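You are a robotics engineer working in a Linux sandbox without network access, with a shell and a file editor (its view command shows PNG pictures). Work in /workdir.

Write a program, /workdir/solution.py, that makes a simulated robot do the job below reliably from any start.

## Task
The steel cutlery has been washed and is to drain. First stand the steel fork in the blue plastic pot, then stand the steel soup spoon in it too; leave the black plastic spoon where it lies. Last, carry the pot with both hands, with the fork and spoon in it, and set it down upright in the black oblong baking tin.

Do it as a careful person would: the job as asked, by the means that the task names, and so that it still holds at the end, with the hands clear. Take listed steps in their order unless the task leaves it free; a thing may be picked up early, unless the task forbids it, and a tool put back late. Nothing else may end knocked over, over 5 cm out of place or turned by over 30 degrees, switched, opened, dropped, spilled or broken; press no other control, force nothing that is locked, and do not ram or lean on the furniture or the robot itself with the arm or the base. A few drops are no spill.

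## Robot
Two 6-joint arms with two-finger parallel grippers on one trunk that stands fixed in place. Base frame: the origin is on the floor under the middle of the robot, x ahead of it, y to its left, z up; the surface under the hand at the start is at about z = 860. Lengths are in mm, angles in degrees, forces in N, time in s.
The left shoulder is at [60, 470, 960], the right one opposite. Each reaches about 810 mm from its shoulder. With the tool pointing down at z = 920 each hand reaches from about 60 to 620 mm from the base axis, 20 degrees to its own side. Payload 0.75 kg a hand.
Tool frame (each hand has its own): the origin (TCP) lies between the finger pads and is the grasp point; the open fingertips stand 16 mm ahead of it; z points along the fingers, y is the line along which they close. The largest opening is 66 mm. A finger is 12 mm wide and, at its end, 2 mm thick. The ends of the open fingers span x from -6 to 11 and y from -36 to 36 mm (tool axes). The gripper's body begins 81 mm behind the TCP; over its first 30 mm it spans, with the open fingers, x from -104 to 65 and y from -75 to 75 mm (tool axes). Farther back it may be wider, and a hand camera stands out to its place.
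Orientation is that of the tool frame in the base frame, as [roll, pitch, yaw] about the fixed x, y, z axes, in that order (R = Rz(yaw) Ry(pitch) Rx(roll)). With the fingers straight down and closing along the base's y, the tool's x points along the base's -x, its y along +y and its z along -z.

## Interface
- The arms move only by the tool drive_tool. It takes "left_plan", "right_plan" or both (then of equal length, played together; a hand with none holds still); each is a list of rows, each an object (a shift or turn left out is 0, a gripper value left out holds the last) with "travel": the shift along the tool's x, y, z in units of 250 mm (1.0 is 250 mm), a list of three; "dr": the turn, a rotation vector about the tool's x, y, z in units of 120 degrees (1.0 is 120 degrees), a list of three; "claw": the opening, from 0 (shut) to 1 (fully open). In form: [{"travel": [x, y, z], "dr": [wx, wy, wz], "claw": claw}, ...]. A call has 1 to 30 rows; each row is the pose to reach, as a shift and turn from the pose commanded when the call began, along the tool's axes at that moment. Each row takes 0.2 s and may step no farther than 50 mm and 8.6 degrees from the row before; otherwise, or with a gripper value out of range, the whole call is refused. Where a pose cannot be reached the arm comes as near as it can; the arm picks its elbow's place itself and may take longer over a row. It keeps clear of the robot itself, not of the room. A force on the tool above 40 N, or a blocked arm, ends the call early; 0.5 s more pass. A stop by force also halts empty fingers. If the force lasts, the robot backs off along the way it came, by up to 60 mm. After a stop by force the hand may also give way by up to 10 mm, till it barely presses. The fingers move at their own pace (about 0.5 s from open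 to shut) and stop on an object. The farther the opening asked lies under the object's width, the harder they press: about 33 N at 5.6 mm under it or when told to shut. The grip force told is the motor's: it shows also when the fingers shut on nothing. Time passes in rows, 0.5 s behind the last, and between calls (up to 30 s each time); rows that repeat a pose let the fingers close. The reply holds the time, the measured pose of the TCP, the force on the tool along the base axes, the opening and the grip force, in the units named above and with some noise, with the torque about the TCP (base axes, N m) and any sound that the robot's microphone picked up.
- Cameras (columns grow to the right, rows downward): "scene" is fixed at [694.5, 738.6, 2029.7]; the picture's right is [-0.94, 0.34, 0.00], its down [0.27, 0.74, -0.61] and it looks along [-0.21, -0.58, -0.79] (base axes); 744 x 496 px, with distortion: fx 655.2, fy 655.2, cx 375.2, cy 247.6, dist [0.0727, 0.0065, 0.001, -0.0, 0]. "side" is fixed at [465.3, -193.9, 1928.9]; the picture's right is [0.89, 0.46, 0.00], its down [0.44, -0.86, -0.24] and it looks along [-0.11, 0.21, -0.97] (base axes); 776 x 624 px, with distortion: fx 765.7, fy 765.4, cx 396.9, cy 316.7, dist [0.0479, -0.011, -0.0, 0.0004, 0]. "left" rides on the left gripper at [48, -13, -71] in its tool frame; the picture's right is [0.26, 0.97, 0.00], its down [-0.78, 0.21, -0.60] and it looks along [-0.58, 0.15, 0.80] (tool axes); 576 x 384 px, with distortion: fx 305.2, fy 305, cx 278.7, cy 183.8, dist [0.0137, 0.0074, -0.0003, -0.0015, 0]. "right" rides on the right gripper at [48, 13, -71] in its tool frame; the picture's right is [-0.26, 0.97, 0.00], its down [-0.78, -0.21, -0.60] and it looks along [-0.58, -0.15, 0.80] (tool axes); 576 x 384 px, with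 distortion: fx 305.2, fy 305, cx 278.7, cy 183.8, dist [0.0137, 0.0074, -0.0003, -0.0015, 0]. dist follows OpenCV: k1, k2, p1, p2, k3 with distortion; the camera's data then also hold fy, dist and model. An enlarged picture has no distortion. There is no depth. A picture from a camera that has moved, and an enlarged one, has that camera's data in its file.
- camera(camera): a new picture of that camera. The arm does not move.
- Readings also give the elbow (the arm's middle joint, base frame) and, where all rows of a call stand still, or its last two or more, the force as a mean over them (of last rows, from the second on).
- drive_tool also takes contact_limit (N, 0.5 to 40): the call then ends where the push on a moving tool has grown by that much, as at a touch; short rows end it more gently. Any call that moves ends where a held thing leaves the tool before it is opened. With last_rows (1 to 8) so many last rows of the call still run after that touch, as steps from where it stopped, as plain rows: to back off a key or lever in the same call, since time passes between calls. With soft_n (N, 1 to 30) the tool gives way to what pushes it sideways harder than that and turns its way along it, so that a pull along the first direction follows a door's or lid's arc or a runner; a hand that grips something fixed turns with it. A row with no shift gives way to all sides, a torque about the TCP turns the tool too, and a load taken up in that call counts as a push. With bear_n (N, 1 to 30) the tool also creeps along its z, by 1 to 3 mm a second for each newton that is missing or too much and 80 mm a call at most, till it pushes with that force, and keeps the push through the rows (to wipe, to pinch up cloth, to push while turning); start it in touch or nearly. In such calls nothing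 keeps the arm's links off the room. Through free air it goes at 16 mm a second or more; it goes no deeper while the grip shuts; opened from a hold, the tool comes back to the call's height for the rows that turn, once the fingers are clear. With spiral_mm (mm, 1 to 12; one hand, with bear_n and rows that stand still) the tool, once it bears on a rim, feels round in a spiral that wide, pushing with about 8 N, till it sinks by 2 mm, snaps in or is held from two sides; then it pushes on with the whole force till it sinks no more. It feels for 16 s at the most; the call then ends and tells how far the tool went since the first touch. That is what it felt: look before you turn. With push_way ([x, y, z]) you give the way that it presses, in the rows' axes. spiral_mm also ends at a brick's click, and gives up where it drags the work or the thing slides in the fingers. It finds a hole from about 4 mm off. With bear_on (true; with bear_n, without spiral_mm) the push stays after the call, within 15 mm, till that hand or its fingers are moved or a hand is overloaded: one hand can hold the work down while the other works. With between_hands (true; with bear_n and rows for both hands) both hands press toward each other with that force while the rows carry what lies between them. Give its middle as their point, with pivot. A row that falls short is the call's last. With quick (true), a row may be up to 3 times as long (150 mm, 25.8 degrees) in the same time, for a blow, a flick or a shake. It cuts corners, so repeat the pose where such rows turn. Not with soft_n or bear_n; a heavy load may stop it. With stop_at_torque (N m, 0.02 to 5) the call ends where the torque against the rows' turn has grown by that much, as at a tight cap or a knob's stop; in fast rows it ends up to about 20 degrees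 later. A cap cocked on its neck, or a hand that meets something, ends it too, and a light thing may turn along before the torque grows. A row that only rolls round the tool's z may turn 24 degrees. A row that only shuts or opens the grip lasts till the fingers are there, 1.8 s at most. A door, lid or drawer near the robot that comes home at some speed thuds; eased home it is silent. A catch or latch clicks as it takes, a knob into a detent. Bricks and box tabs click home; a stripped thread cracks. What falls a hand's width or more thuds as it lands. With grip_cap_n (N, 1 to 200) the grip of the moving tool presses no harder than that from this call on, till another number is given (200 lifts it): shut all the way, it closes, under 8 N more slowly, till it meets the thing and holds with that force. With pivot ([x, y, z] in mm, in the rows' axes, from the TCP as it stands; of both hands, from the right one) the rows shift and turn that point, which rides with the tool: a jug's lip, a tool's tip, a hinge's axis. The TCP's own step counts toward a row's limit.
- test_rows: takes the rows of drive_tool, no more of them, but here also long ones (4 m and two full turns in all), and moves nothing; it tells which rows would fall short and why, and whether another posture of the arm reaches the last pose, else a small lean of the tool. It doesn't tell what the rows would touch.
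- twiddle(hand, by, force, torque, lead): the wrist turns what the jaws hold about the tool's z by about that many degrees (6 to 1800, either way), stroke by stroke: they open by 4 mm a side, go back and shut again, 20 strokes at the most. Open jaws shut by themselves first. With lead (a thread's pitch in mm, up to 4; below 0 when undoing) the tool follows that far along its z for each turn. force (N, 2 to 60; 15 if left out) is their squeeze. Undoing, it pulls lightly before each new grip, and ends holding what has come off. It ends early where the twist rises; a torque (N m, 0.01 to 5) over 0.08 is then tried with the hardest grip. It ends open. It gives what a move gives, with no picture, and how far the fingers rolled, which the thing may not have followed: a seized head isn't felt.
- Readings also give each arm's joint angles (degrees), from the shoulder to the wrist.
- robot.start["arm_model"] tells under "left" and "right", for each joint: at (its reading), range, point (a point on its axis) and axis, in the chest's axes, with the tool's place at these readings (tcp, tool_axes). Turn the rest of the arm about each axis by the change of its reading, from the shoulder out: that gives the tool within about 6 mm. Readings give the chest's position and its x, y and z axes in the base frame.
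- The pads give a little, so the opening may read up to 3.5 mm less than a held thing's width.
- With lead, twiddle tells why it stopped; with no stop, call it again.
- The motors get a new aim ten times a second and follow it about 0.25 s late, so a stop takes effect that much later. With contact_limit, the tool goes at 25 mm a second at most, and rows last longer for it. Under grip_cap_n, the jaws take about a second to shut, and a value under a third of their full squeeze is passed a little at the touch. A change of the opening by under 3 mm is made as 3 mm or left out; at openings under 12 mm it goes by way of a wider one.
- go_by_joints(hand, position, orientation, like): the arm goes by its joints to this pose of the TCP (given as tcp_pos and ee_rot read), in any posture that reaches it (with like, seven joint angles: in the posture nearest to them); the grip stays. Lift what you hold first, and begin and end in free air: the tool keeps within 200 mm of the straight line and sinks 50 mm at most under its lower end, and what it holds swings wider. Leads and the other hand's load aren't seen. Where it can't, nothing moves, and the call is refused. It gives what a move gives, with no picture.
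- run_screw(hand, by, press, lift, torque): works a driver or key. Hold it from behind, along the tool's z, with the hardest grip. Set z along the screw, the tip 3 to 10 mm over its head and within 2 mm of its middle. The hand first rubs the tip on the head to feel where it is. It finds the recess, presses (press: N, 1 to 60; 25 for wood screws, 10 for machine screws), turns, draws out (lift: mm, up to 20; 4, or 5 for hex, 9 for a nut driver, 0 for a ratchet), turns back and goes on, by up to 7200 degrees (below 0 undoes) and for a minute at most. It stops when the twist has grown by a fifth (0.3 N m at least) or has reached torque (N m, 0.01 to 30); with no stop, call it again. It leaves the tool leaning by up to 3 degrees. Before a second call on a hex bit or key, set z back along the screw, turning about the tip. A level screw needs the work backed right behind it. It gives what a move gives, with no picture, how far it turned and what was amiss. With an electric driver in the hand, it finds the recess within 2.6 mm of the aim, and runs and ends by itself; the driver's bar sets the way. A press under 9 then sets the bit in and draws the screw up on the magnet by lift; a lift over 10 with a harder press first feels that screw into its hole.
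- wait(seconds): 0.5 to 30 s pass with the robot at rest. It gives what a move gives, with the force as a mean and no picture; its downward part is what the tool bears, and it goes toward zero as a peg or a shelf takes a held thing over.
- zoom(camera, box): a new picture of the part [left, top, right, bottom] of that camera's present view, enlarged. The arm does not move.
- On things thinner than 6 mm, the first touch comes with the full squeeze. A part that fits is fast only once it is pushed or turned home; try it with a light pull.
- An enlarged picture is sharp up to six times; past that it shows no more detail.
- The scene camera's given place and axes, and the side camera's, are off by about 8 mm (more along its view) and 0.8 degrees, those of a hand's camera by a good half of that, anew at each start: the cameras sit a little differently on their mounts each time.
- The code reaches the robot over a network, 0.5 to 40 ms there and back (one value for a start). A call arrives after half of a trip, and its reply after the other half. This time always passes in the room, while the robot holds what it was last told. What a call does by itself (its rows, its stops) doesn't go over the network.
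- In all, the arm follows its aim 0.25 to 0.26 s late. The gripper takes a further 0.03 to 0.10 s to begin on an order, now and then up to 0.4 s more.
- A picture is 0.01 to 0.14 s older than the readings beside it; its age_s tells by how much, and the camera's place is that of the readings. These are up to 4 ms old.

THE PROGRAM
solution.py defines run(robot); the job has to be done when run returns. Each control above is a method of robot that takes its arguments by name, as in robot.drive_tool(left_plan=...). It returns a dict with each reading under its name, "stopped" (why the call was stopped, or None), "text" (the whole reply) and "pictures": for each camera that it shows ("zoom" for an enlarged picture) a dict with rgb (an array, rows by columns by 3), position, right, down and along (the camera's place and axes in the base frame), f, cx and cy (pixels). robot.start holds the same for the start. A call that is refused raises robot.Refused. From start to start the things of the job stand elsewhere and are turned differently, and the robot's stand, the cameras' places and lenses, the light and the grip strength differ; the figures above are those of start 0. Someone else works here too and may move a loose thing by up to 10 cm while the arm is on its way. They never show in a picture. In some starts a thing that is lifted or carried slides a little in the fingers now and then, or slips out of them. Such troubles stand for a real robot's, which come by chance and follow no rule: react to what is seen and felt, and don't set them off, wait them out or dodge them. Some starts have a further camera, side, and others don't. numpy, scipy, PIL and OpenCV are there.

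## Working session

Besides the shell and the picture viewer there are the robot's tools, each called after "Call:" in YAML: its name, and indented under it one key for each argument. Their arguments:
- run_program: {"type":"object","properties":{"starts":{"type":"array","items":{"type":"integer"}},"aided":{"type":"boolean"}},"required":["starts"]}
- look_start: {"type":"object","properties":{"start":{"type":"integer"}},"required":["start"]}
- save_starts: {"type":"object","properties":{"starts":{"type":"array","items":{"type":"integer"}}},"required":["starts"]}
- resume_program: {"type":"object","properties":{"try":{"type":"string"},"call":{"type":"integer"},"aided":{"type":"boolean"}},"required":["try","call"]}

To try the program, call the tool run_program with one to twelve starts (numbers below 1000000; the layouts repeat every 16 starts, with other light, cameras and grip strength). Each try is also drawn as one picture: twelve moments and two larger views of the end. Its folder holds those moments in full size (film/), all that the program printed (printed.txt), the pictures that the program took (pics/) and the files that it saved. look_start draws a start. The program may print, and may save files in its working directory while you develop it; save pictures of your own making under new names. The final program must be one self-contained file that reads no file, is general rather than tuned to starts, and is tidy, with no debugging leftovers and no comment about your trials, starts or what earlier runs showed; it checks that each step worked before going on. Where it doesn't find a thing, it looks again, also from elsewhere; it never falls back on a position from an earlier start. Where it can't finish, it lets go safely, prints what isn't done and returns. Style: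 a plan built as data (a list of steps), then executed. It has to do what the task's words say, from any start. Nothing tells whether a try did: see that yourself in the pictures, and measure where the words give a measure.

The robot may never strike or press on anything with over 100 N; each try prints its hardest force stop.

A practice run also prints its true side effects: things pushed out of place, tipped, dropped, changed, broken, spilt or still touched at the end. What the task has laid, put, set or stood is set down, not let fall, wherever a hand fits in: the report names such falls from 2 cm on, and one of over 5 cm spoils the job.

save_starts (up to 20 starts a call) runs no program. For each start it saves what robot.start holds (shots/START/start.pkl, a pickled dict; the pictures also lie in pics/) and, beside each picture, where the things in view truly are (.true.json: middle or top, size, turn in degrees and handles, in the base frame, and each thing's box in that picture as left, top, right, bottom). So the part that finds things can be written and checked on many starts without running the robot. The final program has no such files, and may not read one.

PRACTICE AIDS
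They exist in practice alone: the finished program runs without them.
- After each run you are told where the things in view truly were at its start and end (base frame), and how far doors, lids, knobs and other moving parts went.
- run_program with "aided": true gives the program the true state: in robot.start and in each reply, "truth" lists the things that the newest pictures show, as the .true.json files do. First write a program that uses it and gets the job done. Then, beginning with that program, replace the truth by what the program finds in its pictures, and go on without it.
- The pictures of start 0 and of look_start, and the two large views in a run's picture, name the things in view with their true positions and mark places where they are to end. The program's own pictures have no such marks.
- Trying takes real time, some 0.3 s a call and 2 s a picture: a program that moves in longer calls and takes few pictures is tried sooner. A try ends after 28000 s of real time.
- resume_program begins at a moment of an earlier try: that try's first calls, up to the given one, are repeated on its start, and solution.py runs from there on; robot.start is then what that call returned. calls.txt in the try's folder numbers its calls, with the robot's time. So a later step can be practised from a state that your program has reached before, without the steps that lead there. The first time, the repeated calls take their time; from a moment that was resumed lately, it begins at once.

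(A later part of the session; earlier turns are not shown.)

```bash
cd /workdir && ls && wc -l src/* && cat src/c_arm.py
```

```text
__pycache__
build.sh
devlib.py
exp1.py
exp2.py
exp3.py
exp4.py
mkres.sh
mont.py
pic.py
pics
runs
shots
solution.py
src
src_011
src_012
src_015
src_018
start0
tmp
tr.sh
  141 src/a_head.py
  415 src/b_vision.py
  348 src/c_arm.py
  814 src/d_job.py
   81 src/z_dev.py
   20 src/z_inj.py
 1819 total

# ---------------------------------------------------------------- arms

def box_points(*spans, pitch=14.0):
    grids = [np.linspace(low, high, int(np.ceil((high - low) / pitch)) + 1) for low, high in spans]
    return np.array(list(product(*grids)))


# The hand without its fingers, in tool axes: rail, carriage, motor, housing and camera.
HAND_BODY = np.vstack([
    box_points((-22, 22), (-76, 76), (-102, -76)),
    box_points((-36, 33), (-40, 40), (-104, -90)),
    box_points((-38, 28), (-28, 28), (-200, -104), pitch=22),
    box_points((-116, -36), (-24, 24), (-142, -103), pitch=18),
    box_points((22, 66), (-23, 23), (-96, -68)),
])
LINK_RADIUS = 48.0
TOUCH_STEP = 1.6
TOUCH_FORCE = 11.0
STIFFNESS = np.array([2.8, 5.0, 6.0, 1.5, 2.5, 1.0])       # N m for a degree, shoulder to wrist


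def hand_points(gap):
    fingers = [finger_body(side, gap).reshape(-1, 4, 3) for side in (-1, 1)]
    return np.vstack([HAND_BODY] + [np.linspace(a, b, 6).reshape(-1, 3)
                                    for finger in fingers for a, b in zip(finger, finger[1:])])


def about(axis, angle):
    c, s = np.cos(np.radians(angle)), np.sin(np.radians(angle))
    if axis == "z":
        return np.array([[c, -s, 0], [s, c, 0], [0, 0, 1]])
    return np.array([[c, 0, s], [0, 1, 0], [-s, 0, c]])


def pointing(heading, pitch=0.0):
    """Tool axes with the fingers down and -x toward the heading, then swung toward it by pitch."""
    return about("z", heading) @ about("y", 180.0 - pitch)


class Arm:
    """One arm's kinematics, and what was last asked of it."""

    def __init__(self, hand, start):
        model = start["arm_model"][hand]
        chest = Pose(np.array(start["chest position"]), np.array(start["chest axes"]).T)
        shoulder, elbow, wrist, tcp = chest.place([model["point"][i] for i in (1, 3, 5)] + [model["tcp"]])
        self.hand, self.side = hand, 1.0 if hand == "right" else -1.0
        self.shoulder = shoulder
        self.upper, self.fore, self.tool = norm(elbow - shoulder), norm(wrist - elbow), norm(tcp - wrist)
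        ahead = (elbow - shoulder) @ level(self.side * model["at"][0])
        self.crank = np.degrees(np.arctan2(ahead, (elbow - shoulder)[2])) - model["at"][1]
        self.limits = np.delete(np.array(model["range"]), 2, 0)
        self.read(start)
        self.forget_aim()

    def read(self, reply):
        axes = Rotation.from_euler("xyz", reply[self.hand + "_ee_rot"], degrees=True).as_matrix()
        self.pose = Pose(np.array(reply[self.hand + "_tcp_pos"], float), axes)
        self.joints = np.delete(np.array(reply[self.hand + "_joint angles"], float), 2)
        self.gap = reply[self.hand + "_finger_gap"]
        self.force = np.array(reply[self.hand + "_contact_force"], float)
        self.grip_force = reply[self.hand + "_gripper_force"]

    def forget_aim(self):
        """After a stop the robot holds the arm where it is, against gravity alone."""
        self.aim, self.sense, self.push = self.joints, np.zeros(6), np.zeros(3)
        self.command = self.command_for(self.joints)

    def skeleton(self, joints):
        """The elbow, the wrist and the tool's pose."""
        waist = about("z", self.side * joints[0])
        elbow = self.shoulder + waist @ about("y", joints[1] + self.crank)[:, 2] * self.upper
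        axes = waist @ about("y", joints[1] + joints[2])
        wrist = elbow + axes[:, 2] * self.fore
        axes = axes @ about("z", self.side * joints[3]) @ about("y", joints[4]) @ about("z", self.side * joints[5])
        return elbow, wrist, Pose(wrist + axes[:, 2] * self.tool, axes)

    def forward(self, joints):
        return self.skeleton(joints)[2]

    def stretch(self, pose):
        return norm(pose.at - pose.axes[:, 2] * self.tool - self.shoulder)

    def inverse(self, pose):
        """The joint angles for a pose, elbow up and wrist bent forward; None where out of reach."""
        way = pose.at - pose.axes[:, 2] * self.tool - self.shoulder
        far = norm(way)
        if not 90.0 < far < self.upper + self.fore - 4.0:
            return None
        slope = np.arccos(way[2] / far)
        upper = slope - np.arccos((self.upper ** 2 + far ** 2 - self.fore ** 2) / (2 * self.upper * far))
        fore = slope + np.arccos((self.fore ** 2 + far ** 2 - self.upper ** 2) / (2 * self.fore * far))
        waist, upper, fore = heading_of(way), np.degrees(upper) - self.crank, np.degrees(fore)
        rest = (about("z", waist) @ about("y", fore)).T @ pose.axes
        roll, bend, spin = np.degrees([np.arctan2(rest[1, 2], rest[0, 2]), np.arccos(np.clip(rest[2, 2], -1, 1)),
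                                       np.arctan2(rest[2, 1], -rest[2, 0])])
        return np.array([self.side * waist, upper, fore - upper, self.side * roll, bend, self.side * spin])

    def leeway(self, poses):
        """The fewest degrees that the joints keep from their limits and from a straight wrist."""
        joints = [self.inverse(pose) for pose in poses]
        if any(each is None for each in joints) or np.abs(np.diff(joints, axis=0)).max(initial=0) > 90:
            return -90.0
        joints = np.array(joints)
        return min((joints - self.limits[:, 0]).min(), (self.limits[:, 1] - joints).min(), joints[:, 4].min() - 7)

    def lag(self, joints):
        """How far the joints rest from their command: sag by gravity, and friction against the last motion."""
        upper, fore = np.radians([joints[1] + self.crank, joints[1] + joints[2]])
        outward = self.forward(joints).axes[:, 2] @ level(self.side * joints[0])
        load = np.sin(upper) + 0.6 * np.sin(fore) + 0.1 * outward
        sag = np.array([0.0, 0.17 + 1.03 * load, 0.4, 0.0, 0.06, 0.0])
        friction = np.array([0.14, 0.52 + 0.52 * load, 0.37, 0.14, 0.22, 0.1])
        return sag - 0.92 * friction * self.sense

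    def command_for(self, joints):
        """The pose to command so that the arm comes to these joint angles, pressing with self.push."""
        self.sense = np.clip(self.sense + (joints - self.aim) / 0.06, -1.0, 1.0)
        self.aim = joints
        offset = -self.lag(joints)
        if self.push.any():
            at = self.forward(joints).at
            levers = np.array([self.forward(joints + step).at - at for step in np.eye(6) * 0.1]) / np.radians(100.0)
            offset += levers @ self.push / STIFFNESS
        return self.forward(np.clip(joints + offset, *self.limits.T))

    def line(self, goal, step):
        """Joint angles along the straight way from the present aim to a pose."""
        begin = self.forward(self.aim)
        count = int(max(norm(goal.at - begin.at) / step, norm(turn_of(goal.axes @ begin.axes.T)) / 5.0)) + 1
        path = [self.inverse(begin.toward(goal, share)) for share in np.linspace(0, 1, count + 1)[1:]]
        if any(joints is None for joints in path) or np.abs(np.diff([self.aim, *path], axis=0)).max() > 60:
            raise Setback(f"the {self.hand} hand cannot reach that far")
        return path

    def links(self, joints):
        elbow, wrist, _ = self.skeleton(joints)
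        return np.vstack([np.linspace(self.shoulder, elbow, 8)[3:], np.linspace(elbow, wrist, 10)])

    def bodies(self):
        """Convex bodies that cover the arm and its hand as they are now."""
        elbow, wrist, _ = self.skeleton(self.joints)
        disc = ring(LINK_RADIUS, 0.0, 8)
        links = [np.vstack([begin + disc, end + disc]) for begin, end in ((self.shoulder, elbow), (elbow, wrist))]
        fingers = [finger_body(side, self.gap) for side in (-1, 1)]
        return links + [self.pose.place(part) for part in (HAND_BODY, *fingers)]


@dataclass
class Room:
    """What is known to stand in the hands' way."""
    pot: Pose = None
    tin: Pose = None
    standing: dict = field(default_factory=dict)           # kind of piece: the heading of its lean

    def shifted(self, shift):
        return replace(self, pot=self.pot and self.pot.shifted(shift), tin=self.tin and self.tin.shifted(shift))

    def clearance(self, points):
        gaps = [np.full(len(points), 200.0)]
        if self.pot is not None:
            local = points - self.pot.at
            gaps.append(outside(norm(local[:, :2]) - POT_RADIUS, local[:, 2] - POT_HEIGHT))
            for heading in self.standing.values():
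                handle = np.linspace(level(heading) * 40 + UP * POT_HEIGHT, level(heading) * 72 + UP * 178, 5)
                gaps.append(norm(local[:, None] - handle).min(1) - 22.0)
        if self.tin is not None:
            local = self.tin.inverse().place(points)
            gaps.append(outside(*(np.abs(local[:, :2]) - TIN_HALF).T, local[:, 2] - TIN_HEIGHT))
        return np.min(gaps, 0)


def outside(*excesses):
    """The signed distance from a solid, from how far a point lies beyond each of its bounds."""
    excesses = np.stack(excesses, -1)
    return norm(np.maximum(excesses, 0.0)) + np.minimum(excesses.max(-1), 0.0)


class Rig:
    """The robot's two arms and its cameras."""

    def __init__(self, robot):
        self.robot = robot
        self.arms = {hand: Arm(hand, robot.start) for hand in HANDS}
        self.fixed_cameras = [name for name in ("scene", "side") if name in robot.start["pictures"]]
        self.wide = {name: View(robot.start["pictures"][name]) for name in self.fixed_cameras}
        self.mount_errors = {hand: [] for hand in HANDS}
        for hand, arm in self.arms.items():
            self.hand_view(arm, robot.start["pictures"][hand])

    def other(self, arm):
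        return self.arms["left" if arm.hand == "right" else "right"]

    def drive(self, paths, claw=None, hold=1):
        """Play joint paths, one to an arm, together."""
        count = max(len(path) for path in paths.values())
        commands = {}
        for arm, path in paths.items():
            path = np.array([arm.aim, *path])
            marks = np.linspace(0, len(path) - 1, count + 1)
            path = np.array([np.interp(marks, np.arange(len(path)), column) for column in path.T]).T
            first = path[0] + np.clip(path[1] - path[0], -0.13, 0.13)      # takes up the friction
            commands[arm] = [arm.command] + [arm.command_for(joints) for joints in (first, *path[1:])]
        rows = []
        for index in range(count + 1):
            steps = [poses[index].inverse().then(poses[index + 1]) for poses in commands.values()]
            parts = int(max(max(norm(step.at) / 45.0, norm(turn_of(step.axes)) / 8.0) for step in steps)) + 1
            rows += [{arm: poses[index].toward(poses[index + 1], (part + 1) / parts) for arm, poses in commands.items()}
                     for part in range(parts)]
        rows += rows[-1:] * hold
        for begin in range(0, len(rows), 30):
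            self.send(rows[begin:begin + 30], {} if claw is None else {"claw": claw})

    def send(self, rows, fingers):
        plans = {}
        for arm in rows[0]:
            steps = [arm.command.inverse().then(row[arm]) for row in rows]
            plans[arm.hand + "_plan"] = [{"travel": (step.at / 250.0).tolist(),
                                          "dr": (turn_of(step.axes) / 120.0).tolist(), **fingers} for step in steps]
        reply = self.robot.drive_tool(**plans)
        for arm in self.arms.values():
            arm.read(reply)
        for arm, pose in rows[-1].items():
            arm.command = pose
            if reply["stopped"]:
                arm.forget_aim()
        if reply["stopped"]:
            raise Setback(reply["stopped"])

    def move(self, goals, step=25.0, **options):
        """Go straight to a pose with each of these arms."""
        self.drive({arm: arm.line(goal, step) for arm, goal in goals.items()}, **options)

    def settle(self, goals, step=15.0, within=2.0, **options):
        """Go straight to the poses, and make up for what the readings show to be missing."""
        self.move(goals, step, **options)
        for _ in range(2):
            misses = {arm: goal.at - arm.pose.at for arm, goal in goals.items()}
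            if max(norm(miss) for miss in misses.values()) < within:
                break
            self.move({arm: arm.forward(arm.aim).shifted(np.clip(miss, -6, 6)) for arm, miss in misses.items()})

    def grip(self, arms, claw):
        self.drive({arm: [arm.aim] for arm in arms}, claw=claw, hold=5)

    def lower_to_touch(self, arms, farthest):
        """Go down in small steps till the readings no longer follow, or the force rises; tells whether they did."""
        heights, forces = [np.mean([arm.pose.at[2] for arm in arms])], []
        for _ in range(int(farthest / TOUCH_STEP)):
            self.move({arm: arm.forward(arm.aim).shifted(-TOUCH_STEP * UP) for arm in arms}, hold=0)
            heights.append(np.mean([arm.pose.at[2] for arm in arms]))
            forces.append(np.mean([arm.force[2] for arm in arms]))
            stalled = len(heights) > 3 and heights[-4] - heights[-1] < TOUCH_STEP
            if stalled or forces[-1] > np.median(forces[:3]) + TOUCH_FORCE:
                return True
        return False

    def hover(self, arm, height):
        """Lift off what the hand touches and come down again till it reads this much above it."""
        goal = arm.pose.at[2] + height
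        self.move({arm: arm.forward(arm.aim).shifted((height + 9.0) * UP)}, step=5.0, hold=0)
        for _ in range(10):
            above = arm.pose.at[2] - goal
            if above < 0.3:
                break
            self.move({arm: arm.forward(arm.aim).shifted(-min(0.6 * above + 0.2, 3.0) * UP)}, hold=0)

    def rise(self, arm, height, **options):
        """Go straight up to this height, or as near to it as the joints allow."""
        here = arm.forward(arm.aim)
        poses = [here.shifted(UP * lift) for lift in np.arange(height - here.at[2], 0.0, -15.0)]
        goal = next((pose for pose in poses if arm.leeway([pose]) > 3.0 and arm.stretch(pose) < 580.0), None)
        if goal is not None:
            self.move({arm: goal}, **options)

    def path_clearance(self, arm, path, room, load=()):
        """The least distance of the arm, its hand and its load from the room and from the other arm."""
        other = self.other(arm)
        bodies = ((cKDTree(other.forward(other.aim).place(hand_points(FULL_GAP))), 10.0),
                  (cKDTree(other.links(other.aim)), LINK_RADIUS + 10.0))
        shape = np.vstack([hand_points(arm.gap), *load])
        hand = np.vstack([arm.forward(joints).place(shape) for joints in path])
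        links = np.vstack([arm.links(joints) for joints in path])
        gaps = []
        for points, radius in ((hand, 0.0), (links, LINK_RADIUS)):
            gaps += [room.clearance(points).min() - radius, points[:, 2].min() - COUNTER_Z - radius]
            gaps += [tree.query(points, distance_upper_bound=200.0)[0].min() - girth - radius for tree, girth in bodies]
        return min(gaps)

    def route(self, arm, begin, end, room, load=()):
        """A path through joint space, arched as high as it needs to be, and its clearance."""
        span = np.abs(end - begin)
        count = int(max(span[:3].max() / 3.0, span[3:].sum() / 7.0, 3))
        shares = (1 - np.cos(np.linspace(0, np.pi, int(1.3 * count) + 1)))[:, None] / 2
        wanted = min(self.path_clearance(arm, [begin, end], room, load) - 3.0, 40.0)
        routes = []
        for arch in (0.0, 8.0, 16.0, 26.0):
            path = begin + (end - begin) * shares - arch * np.sqrt(np.sin(np.pi * shares).clip(0)) * np.eye(6)[1]
            path = np.clip(path, *(arm.limits + [2.0, -2.0]).T)
            routes.append((self.path_clearance(arm, path[::2], room, load), path[1:]))
            if routes[-1][0] >= wanted:
                break
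        return max(routes, key=lambda route: route[0])

    def travel(self, arm, goal, room, load=(), **options):
        """Go through free air to a pose, however the wrist has to turn for it."""
        end = arm.inverse(goal)
        if end is None:
            raise Setback(f"the {arm.hand} hand cannot reach that far")
        clearance, path = self.route(arm, arm.aim, end, room, load)
        if clearance < min(8.0, self.path_clearance(arm, [arm.aim], room, load) - 3.0):
            raise Setback(f"no clear way for the {arm.hand} hand")
        self.drive({arm: path}, **options)

    def anchor(self, arm):
        """Give the present command again as an absolute pose, so that no error stays in the relative ones."""
        angles = Rotation.from_matrix(arm.command.axes).as_euler("xyz", degrees=True)
        arm.read(self.robot.go_by_joints(hand=arm.hand, position=arm.command.at.tolist(), orientation=angles.tolist(),
                                         like=np.insert(arm.aim, 2, 0.0).tolist()))

    def look(self, camera):
        picture = self.robot.camera(camera=camera)["pictures"][camera]
        if camera in HANDS:
            return self.hand_view(self.arms[camera], picture)
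        return View(picture).without([body for arm in self.arms.values() for body in arm.bodies()], 6)

    def look_closely(self, camera, points):
        """An enlarged picture of these points from a fixed camera; None if they are out of its view."""
        wide = self.wide[camera]
        pixels, size = wide.project(points), wide.clear.shape[::-1]
        low, high = np.clip([pixels.min(0), pixels.max(0)], 0, size).astype(int)
        if (high - low).min() < 20:
            return None
        return View(self.robot.zoom(camera=camera, box=[*low.tolist(), *high.tolist()])["pictures"]["zoom"])

    def hand_view(self, arm, picture):
        """A hand camera's view, set right by where it shows the fingertips, with the fingers left out."""
        view, errors = View(picture), self.mount_errors[arm.hand]
        if arm.gap > 30.0 and len(errors) < 5:
            fit = fit_fingers(view, arm.pose, arm.gap)
            if fit.good(0.9, 0.93):
                errors.append(arm.pose.inverse().then(fit.pose).place([0, 0, FINGERTIP]) - [0, 0, FINGERTIP])
        if errors:
            view.eye -= arm.pose.axes @ np.median(errors, 0)
        for side in (-1, 1):
            view.hide(arm.pose.place(finger_body(side, arm.gap)), 6 if errors else 16)
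        return view
```

```bash
cd /workdir && sed -n 1,420p src/d_job.py
```

```text
# ---------------------------------------------------------------- looking round

PARK = (120.0, 330.0, 1075.0)                  # the left hand's place; the right one's mirrors it
WAIT = (310.0, 340.0, 1130.0)                  # with a piece of cutlery in it
LOOKOUTS = ((190.0, 200.0, 0.0), (190.0, 30.0, 0.0), (340.0, 120.0, 0.0), (200.0, 300.0, 35.0))   # x, y, heading
LOOKOUT_Z = 1150.0
CLEAR_Z = 1060.0


class Job:
    """What the robot knows of the state of its work."""

    def __init__(self, robot):
        self.rig = Rig(robot)
        self.room = Room()
        self.held = None           # the piece of cutlery in a hand
        self.carry = None          # the pot between both hands
        self.pot_let_go = False
        self.pot_in_tin = False
        self.vain_grasps = []      # those tried since a piece was last picked up

    def free_arms(self):
        return [arm for arm in self.rig.arms.values() if not self.carry and not self.load_of(arm)]

    def load_of(self, arm):
        return [self.held.points()] if self.held and self.held.arm is arm else []

    def rivals_of(self, kind):
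        """The other pieces that may still lie on the counter."""
        return [other for other in OUTLINES if other != kind and other not in self.room.standing]


def mirrored_pose(arm, x, y, z, heading, pitch=0.0):
    return Pose(np.array([x, -arm.side * y, z]), pointing(-arm.side * heading, pitch))


def park(job, arm):
    """Take a hand out of the fixed cameras' way; with a load, it stays over the counter."""
    goal = mirrored_pose(arm, *(WAIT if job.load_of(arm) else PARK), -67.0)
    if norm(arm.forward(arm.aim).at - goal.at) > 15.0:
        job.rig.rise(arm, goal.at[2] - 15.0)
        job.rig.travel(arm, goal, job.room, job.load_of(arm))
        job.rig.anchor(arm)


def viewpoints(job):
    """Views of the counter, one after another: the fixed cameras', then the free hands' from high up."""
    rig = job.rig
    rig.wide = {camera: rig.look(camera) for camera in rig.fixed_cameras}
    yield from rig.wide.items()
    for arm in job.free_arms():
        for x, y, heading in LOOKOUTS:
            rig.travel(arm, mirrored_pose(arm, x, y, LOOKOUT_Z, heading, 10.0), job.room, claw=1.0)
            yield arm.hand, rig.look(arm.hand)
        park(job, arm)


def sight(job, camera, view, kinds):
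    """Where one view shows the pot, the tin and these pieces of cutlery."""
    pot = find_pot(view)
    hidden = [pot.place(POT_BODY)] if pot else []
    seen = {"pot": pot, "tin": find_tin(view.without(hidden, 2))}
    for kind in kinds:
        for guess in piece_places(view.without(hidden, 2), kind, WORK_AREA):
            surround = guess.place(box_points((-35, 225), (-40, 40), (0, 0), pitch=300))
            close = (camera in job.rig.wide and job.rig.look_closely(camera, surround)) or view
            seen[kind] = recognise(close.without(hidden, 4), kind, guess, job.rivals_of(kind))
            if seen[kind]:
                break
    return {name: pose for name, pose in seen.items() if pose}


def survey(job, needed, sought=(), glanced=()):
    """Look from one viewpoint after another till the things needed and sought are found; those glanced for
    are only looked for meanwhile.  What is seen of the pot and the tin goes into job.room."""
    for arm in job.rig.arms.values():
        park(job, arm)
    found = {}
    for camera, view in viewpoints(job):
        kinds = [kind for kind in (*needed, *sought, *glanced) if kind in OUTLINES and kind not in found]
        seen = sight(job, camera, view, kinds)
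        shift = found["pot"].at - seen["pot"].at if "pot" in found and "pot" in seen else np.zeros(3)
        found = {name: pose.shifted(shift) for name, pose in seen.items()} | found
        job.room.pot, job.room.tin = found.get("pot", job.room.pot), found.get("tin", job.room.tin)
        if all(name in found for name in (*needed, *sought)):
            break
    for arm in job.rig.arms.values():
        park(job, arm)
    missing = [name for name in needed if name not in found]
    if missing:
        raise Setback("cannot find the " + " or the ".join(missing))
    return found


def check_pot_has_stayed(job):
    """Raise a Setback if a fixed camera shows blue near the pot where the survey had none."""
    for camera, before in job.rig.wide.items():
        near = before.silhouette(job.room.pot.place(POT_BODY * [3.6, 3.6, 1.0])) > 0
        known = cv2.dilate(is_blue(before.rgb).astype(np.uint8), np.ones((9, 9), np.uint8)) > 0
        fresh = is_blue(job.rig.look(camera).rgb) & near & ~known
        if fresh.sum() > 0.08 * before.silhouette(job.room.pot.place(POT_BODY)).sum():
            raise Setback("the pot has been moved")


def penalty(value, wanted, scale):
    """A cost that grows quickly as a value falls short of what is wanted."""
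    return (np.maximum(wanted - value, 0.0) / scale) ** 2


def cramp(arm, poses):
    """A cost for coming near the joints' limits; infinite beyond them."""
    leeway = arm.leeway(poses)
    return penalty(leeway, 12.0, 7.0) if leeway > 3.0 else np.inf


def overreach(stretch):
    """A cost for a long reach, where the joints' friction reads as a large force."""
    return np.where(stretch < 590.0, penalty(520.0, stretch, 26.0), np.inf)


def strain(arm, poses):
    return cramp(arm, poses) + overreach(max(arm.stretch(pose) for pose in poses))


def cheapest(options):
    """Of pairs of a cost and a choice, the one that costs least; the choice is None if none can be done."""
    cost, choice = min(options, key=lambda option: option[0], default=(np.inf, None))
    return cost, choice if np.isfinite(cost) else None


def swept(poses, points):
    """Where points on the tool pass on the straight ways from pose to pose."""
    return np.vstack([begin.toward(end, share).place(points) for begin, end in zip(poses, poses[1:])
                      for share in (0.25, 0.5, 0.75, 1.0)])


# ---------------------------------------------------------------- picking up the cutlery

PICK_GAP = 36.0
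TOUCH_GAP = 27.0
HANDLE_GAPS = (2.0, 19.0)                      # what the opening reads with a handle between the fingers
PINCHES = (28, 35, 42, 49, 56, 80, 100, 118)   # from the end of the handle; the pot's depth allows up to 60
DETOUR = 16.0                                  # the cost of laying a piece down elsewhere first
FINGER_END = np.array([3.1, 0.0, FINGERTIP])


@dataclass
class Grasp:
    """A pinch across a lying handle, with the piece's head in the hand camera's view."""
    arm: Arm
    along: float         # from the end of the handle
    pitch: float
    skew: float = 0.0    # for where the wrist cannot turn all the way; the pads then turn the piece
    slant: float = 1.0   # 1 to come from behind the handle, which shows its end better; 0 to come straight down

    def in_hand(self, piece):
        return replace(self, skew=0.0).tool(piece).inverse().then(piece)

    def tool(self, piece, height=0.0, back=0.0):
        axes = pointing(piece.heading + self.skew, self.pitch)
        corner = 5.3 * abs(np.sin(np.radians(self.pitch)))
        end = piece.place([self.along, 0, 0]) - level(piece.heading) * back + UP * (height + corner - PIECE_TOP)
        return Pose(end - axes @ FINGER_END, axes)

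    def lookout(self, piece, height, pitch, slant):
        """A pose from which the whole piece is seen, swung toward the shoulder where the arm is too short."""
        back = slant * (30.0 + height * (0.3 + np.tan(np.radians(pitch))))
        tool = replace(self, pitch=pitch).tool(piece, height, back)
        point = piece.place([self.along, 0, 0])
        hinge = level(heading_of(self.arm.shoulder - point) + 90.0)
        poses = [Pose(point, turn(*hinge * angle)).then(tool.shifted(-point)) for angle in range(0, 31, 5)]
        return next((pose for pose in poses if self.arm.stretch(pose) < 530.0), poses[-1])

    def approach(self, piece):
        """The poses of the three looks on the way down, and that of the pinch."""
        return [self.lookout(piece, 150.0, 0.0, 1.0), self.lookout(piece, 45.0, min(self.pitch, 10.0), self.slant),
                self.tool(piece, 18.0), self.tool(piece)]

    def arc(self, piece):
        """Poses that come down round a piece's tip to just over the pinch, drawing the tip along a little."""
        radius, angles = PIECE_LENGTH - self.along, np.radians(range(75, -1, -15))
        arc = [self.tool(piece, 20.0 + radius * np.sin(angle), 1.2 * radius * (np.cos(angle) - 1)) for angle in angles]
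        return [arc[0].shifted(70.0 * UP), *arc]


@dataclass
class Held:
    kind: str
    arm: Arm
    in_hand: Pose
    swung: bool = False  # so far that its place in the fingers is not known

    @property
    def pinch(self):
        return self.in_hand.inverse().place(FINGER_END) * [1, 0, 0]

    def moved(self, swing, slide=0.0):
        """Its place in the hand, square between the pads, if its head sinks by this angle and it slides on so far."""
        x, _, z = self.in_hand.axes[:, 0]
        axes = about("y", np.degrees(np.arctan2(-z, x)) + swing)
        return Pose(self.in_hand.place(self.pinch) * [1, 0, 1] + axes @ ([slide, 0, 0] - self.pinch), axes)

    def points(self):
        points = box_points((0, PIECE_LENGTH), (-15, 15), (0, 0), pitch=20)
        return np.vstack([self.moved(swing).place(points) for swing in ((0, 35, 70, 105) if self.swung else (0,))])


def choose_grasp(arms, piece, room, vain, clutter=np.zeros((0, 2))):
    """The grasp that keeps best clear of other things and is unlike vain ones.  Unless there is none such,
    it lets the hand go on into the pot."""
    options, hand = [], hand_points(PICK_GAP)
    for arm, along, pitch, skew, slant in product(arms, PINCHES, range(-30, 41, 10), (0, -11, 11), (1, 0)):
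        grasp = Grasp(arm, along, pitch, skew, slant)
        beside = outside(np.abs(clutter[:, 0] - along) - 7.0, np.abs(clutter[:, 1]) - PICK_GAP / 2 - 5.0)
        cost = abs(along - 42) / 20 + abs(pitch - 10) / 15 + penalty(pitch, 0, 15) + abs(skew) / 4 + (1 - slant) / 2
        cost += sum((other.arm is arm) * 15 / (15 + abs(other.pitch - pitch)) for other in vain)
        options.append((cost + penalty(beside.min(initial=99.0), 7.0, 7.0) + DETOUR * (along > 60), grasp))
    least, best = np.inf, None
    for cost, grasp in sorted(options, key=lambda option: option[0]):
        if cost >= least:
            break
        poses = grasp.approach(piece)
        cost += strain(grasp.arm, poses)
        if cost < least:
            clearance = room.clearance(swept(poses, hand)).min()
            cost += penalty(clearance, 24.0, 7.5) if clearance > 3.0 else np.inf
        if cost < least and grasp.along <= 60:
            cost += min(choose_heading(grasp.arm, grasp.in_hand(piece), room)[0], DETOUR)
        least, best = cheapest([(least, best), (cost, grasp)])
    if not best:
        raise Setback("no hand can get at the handle")
    return best


def lying(piece, along):
    """A fitted piece laid level about the place where it is to be gripped."""
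    return Pose(piece.place([along, 0, 0]), turn(0, 0, piece.heading)).then(Pose(np.array([-along, 0.0, 0.0])))


def is_about_at(piece, expected):
    return norm(middle_of(piece) - middle_of(expected)) < 60.0 and abs(wrapped(piece.heading - expected.heading)) < 15.0


def home_in(job, kind):
    """Bring a hand just over a piece's handle, looking again at each height."""
    rig, vain = job.rig, list(job.vain_grasps)
    expected = survey(job, ("pot", kind))[kind]
    grasp = choose_grasp(rig.arms.values(), expected, job.room, vain)
    job.vain_grasps.append(grasp)
    arm = grasp.arm
    rig.travel(arm, grasp.approach(expected)[0], job.room, claw=1.0)
    view = rig.look(arm.hand)
    places = piece_places(view, kind, area_round(middle_of(expected), 170.0))
    pieces = (recognise(view, kind, guess, job.rivals_of(kind)) for guess in places)
    piece = next((piece for piece in pieces if piece and is_about_at(piece, expected)), None)
    if not piece:
        raise Setback(f"the {kind} is not where it was seen")
    piece = lying(piece, grasp.along)
    grasp = choose_grasp([arm], piece, job.room.shifted(piece.at - expected.at), vain, clutter_beside(view, piece))
    for stage, spread in ((1, (15, 15, 8, 2, 3, 5)), (2, (2, 8, 2, 2, 3, 3))):
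        check_pot_has_stayed(job)
        rig.settle({arm: grasp.approach(piece)[stage]}, claw=PICK_GAP / FULL_GAP)
        view = rig.look(arm.hand)
        fits = [fit_piece(view, kind, piece.then(Pose(np.array([x, y, 0.0]))), spread)
                for x, y in product((0.0, -spread[0], spread[0]), (0.0, -10.0, 10.0))]
        piece = best_of(fits, seen=0.4, support=0.68)
        if not piece:
            raise Setback(f"the {kind} is no longer under the hand")
        piece = lying(piece, grasp.along)
    return grasp, piece


def pick_up(job, kind):
    rig = job.rig
    grasp, piece = home_in(job, kind)
    arm = grasp.arm
    missing = arm.forward(arm.aim).at - arm.pose.at
    rig.move({arm: grasp.tool(piece, 8.0).shifted(missing)}, step=5.0, claw=TOUCH_GAP / FULL_GAP)
    if not rig.lower_to_touch([arm], 30.0):
        raise Setback("the fingers did not find the counter")
    rig.hover(arm, 0.6)
    job.held = Held(kind, arm, grasp.in_hand(piece))
    rig.grip([arm], 0.0)
    check_grip(job)
    job.vain_grasps.clear()
    rig.move({arm: arm.forward(arm.aim).shifted(70.0 * UP)}, step=12.0)
    check_grip(job)


def check_grip(job):
    """Raise a Setback if the fingers have shut on nothing.  A piece lost over the pot may stand in it."""
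    held, arm = job.held, job.held.arm
    if arm.gap > HANDLE_GAPS[1]:
        job.rig.grip([arm], 0.0)
    if arm.gap < HANDLE_GAPS[0]:
        job.held = None
        head = arm.pose.then(held.in_hand).place([PIECE_LENGTH, 0, 0])
        if norm((head - job.room.pot.at)[:2]) < 2.0 * POT_RADIUS and arm.pose.at[2] > COUNTER_Z + POT_HEIGHT:
            job.rig.rise(arm, LOOKOUT_Z, step=12.0)
            note_standing(job, held.kind, heading_of(arm.pose.axes[:, 2]), doubtful=True)
        raise Setback(f"the {held.kind} is not in the hand")


def choose_rest(job):
    """The way down to the barest place on the counter that the hand with the piece reaches with ease."""
    held = job.held
    places = [on_counter(x, y, heading, PIECE_TOP).shifted(-level(heading) * PIECE_LENGTH / 2)
              for x, y, heading in product(range(280, 491, 30), range(-300, 301, 30), range(-120, 121, 20))]
    lines = [place.place(box_points((0, PIECE_LENGTH + 15.0), (0, 0), (0, 0), pitch=8)) for place in places]
    costs = penalty(Overhead(job.rig.wide["scene"], WORK_AREA, 0.0, 2.0).room_at(lines).min(1), 60.0, 11.0)
    grasp, body = Grasp(held.arm, held.pinch[0], 40.0), np.vstack([hand_points(PICK_GAP), held.points()])
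    least, best = np.inf, None
    for cost, place in sorted(zip(costs, places), key=lambda option: option[0]):
        if cost >= least:
            break
        poses = grasp.arc(place)
        cost += strain(held.arm, poses)
        if cost < least:
            cost += penalty(job.room.clearance(np.vstack([pose.place(body) for pose in poses])).min(), 50.0, 12.0)
        least, best = cheapest([(least, best), (cost, poses)])
    if not best:
        raise Setback(f"there is no place for the {held.kind}")
    return best


def lay_down(job):
    """Lay the piece that is held on the counter.  Coming down in an arc folds it back if it has swung."""
    rig, held, arm = job.rig, job.held, job.held.arm
    survey(job, ("pot",))
    check_grip(job)
    above, *arc = choose_rest(job)
    rig.travel(arm, above, job.room, [held.points()])
    for pose in arc:
        rig.move({arm: pose}, step=12.0, hold=0)
    rig.lower_to_touch([arm], 45.0)
    rig.grip([arm], PICK_GAP / FULL_GAP)
    job.held = None


# ---------------------------------------------------------------- standing the cutlery in the pot

FRONT_X = 280.0                                # a piece is held beyond this, so as to be over the counter
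SEATS = ((16.0, 0.0), (20.0, -24.0))           # for the first and second piece: its lean, and its tip's place


def insertion(in_hand, pot, heading, count):
    """Tool poses that put a piece head first into the pot, leaning toward the heading, away from the hand:
    with its tip over the pot's mouth, within it, and on its floor."""
    lean, seat = SEATS[count]
    axes = turn(0, 0, heading + 180.0) @ turn(0, 90.0 - lean, 0)
    places = ((-2.0, POT_HEIGHT + 22.0), (0.25 * seat - 2.0, POT_HEIGHT - 25.0), (seat, POT_FLOOR))
    tips = [pot.at + level(heading) * ahead + UP * height for ahead, height in places]
    return [Pose(tip - axes[:, 0] * PIECE_LENGTH, axes).then(in_hand.inverse()) for tip in tips]


def choose_heading(arm, in_hand, room):
    """The cost and heading of the best insertion.  The handles are to lean one way, clear of the hands."""
    wished = next(iter(room.standing.values()), 0.0)
    options, points = [], hand_points(PICK_GAP)
    for heading in range(-90, 91, 15):
        poses = insertion(in_hand, room.pot, heading, len(room.standing))
        cost = abs(wrapped(heading - wished)) / 25 + strain(arm, poses)
        if np.isfinite(cost):
            hand = poses[-1].place(points)
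            clearance = min(replace(room, standing={}).clearance(hand).min(), hand[:, 2].min() - COUNTER_Z)
            options.append((cost + penalty(clearance, 16.0, 5.0) if clearance > 4.0 else np.inf, heading))
    return cheapest(options)


def find_load(view, held):
    """The held piece's place in the hand; None if it has swung too far from the last known one to be sure of."""
    known = held.arm.pose.then(held.in_hand)
    fits = [fit_outline(view, held.arm.pose.then(held.moved(swing, slide)), piece_border(held.kind), any_edge,
                        (6, 0.5, 1, 2, 4, 0.8), (4, 2.5, 1.5), held.pinch)
            for swing, slide in product(range(-7, 43, 7), (0, -10, 10))]
    fit = max((fit for fit in fits if fit.good(0.25, 0.58)), default=None,
              key=lambda fit: fit.support + 0.15 * fit.contrast - norm(middle_of(fit.pose) - middle_of(known)) / 220)
    if fit and known.inverse().then(fit.pose).tilt < 19.0:
        return held.arm.pose.inverse().then(fit.pose)
    return None


def look_at_load(job):
    """A view from the hand that holds a piece, from which the piece's place in the fingers is renewed."""
    held, arm = job.held, job.held.arm
    check_grip(job)
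    view = job.rig.look(arm.hand)
    in_hand = find_load(view, held)
    if not in_hand:
        held.swung = True
        raise Setback(f"the {held.kind} has swung in the fingers")
    held.in_hand = in_hand
    return view.without([arm.pose.then(held.in_hand).place(part) for part in PIECE_PARTS[held.kind]], 4)


def upright_about(pot, height):
    """A fitted pot stood upright about the point of its axis at this height."""
    return Pose(pot.place([0, 0, height]) - UP * height)


def pot_lookout(job, view, mouth, heading):
    """A pose near the one over the pot's mouth from which the camera sees the pot past the fingers."""
    arm = job.held.arm
    body = np.vstack([job.held.points(), hand_points(arm.gap)])
    marks = job.room.pot.place(np.vstack([ring(POT_RADIUS + 28.0, POT_HEIGHT, 48), POT_BODY[::4]]))
    options = []
    for dip, back, aside, up in product(range(0, 76, 15), range(0, 151, 50), range(-120, 121, 30), (25, 60)):
        shift = level(heading + 90.0) * aside - level(heading) * back + UP * up
        pose = Pose(mouth.at + shift, mouth.axes @ turn(0, -dip, 0))
        seen = sample(view.clear, view.project(arm.pose.then(pose.inverse()).place(marks))[None]).mean()
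        if seen > 0.25:
            cost = norm(shift) / 800 + dip / 400 + strain(arm, [pose, pose.toward(mouth, 0.5), mouth]) / 20
            cost += penalty(middle_of(pose.then(job.held.in_hand))[0], FRONT_X, 90.0)
            options.append((cost - min(seen, 0.7), pose))
    for cost, pose in sorted(options, key=lambda option: option[0]):
        clearances = (job.room.clearance(points).min() for points in
                      (pose.place(body), swept([pose, pose.toward(mouth, 0.7)], body)))
        if np.isfinite(cost) and all(gap > least for gap, least in zip(clearances, (25.0, 12.0))):
```

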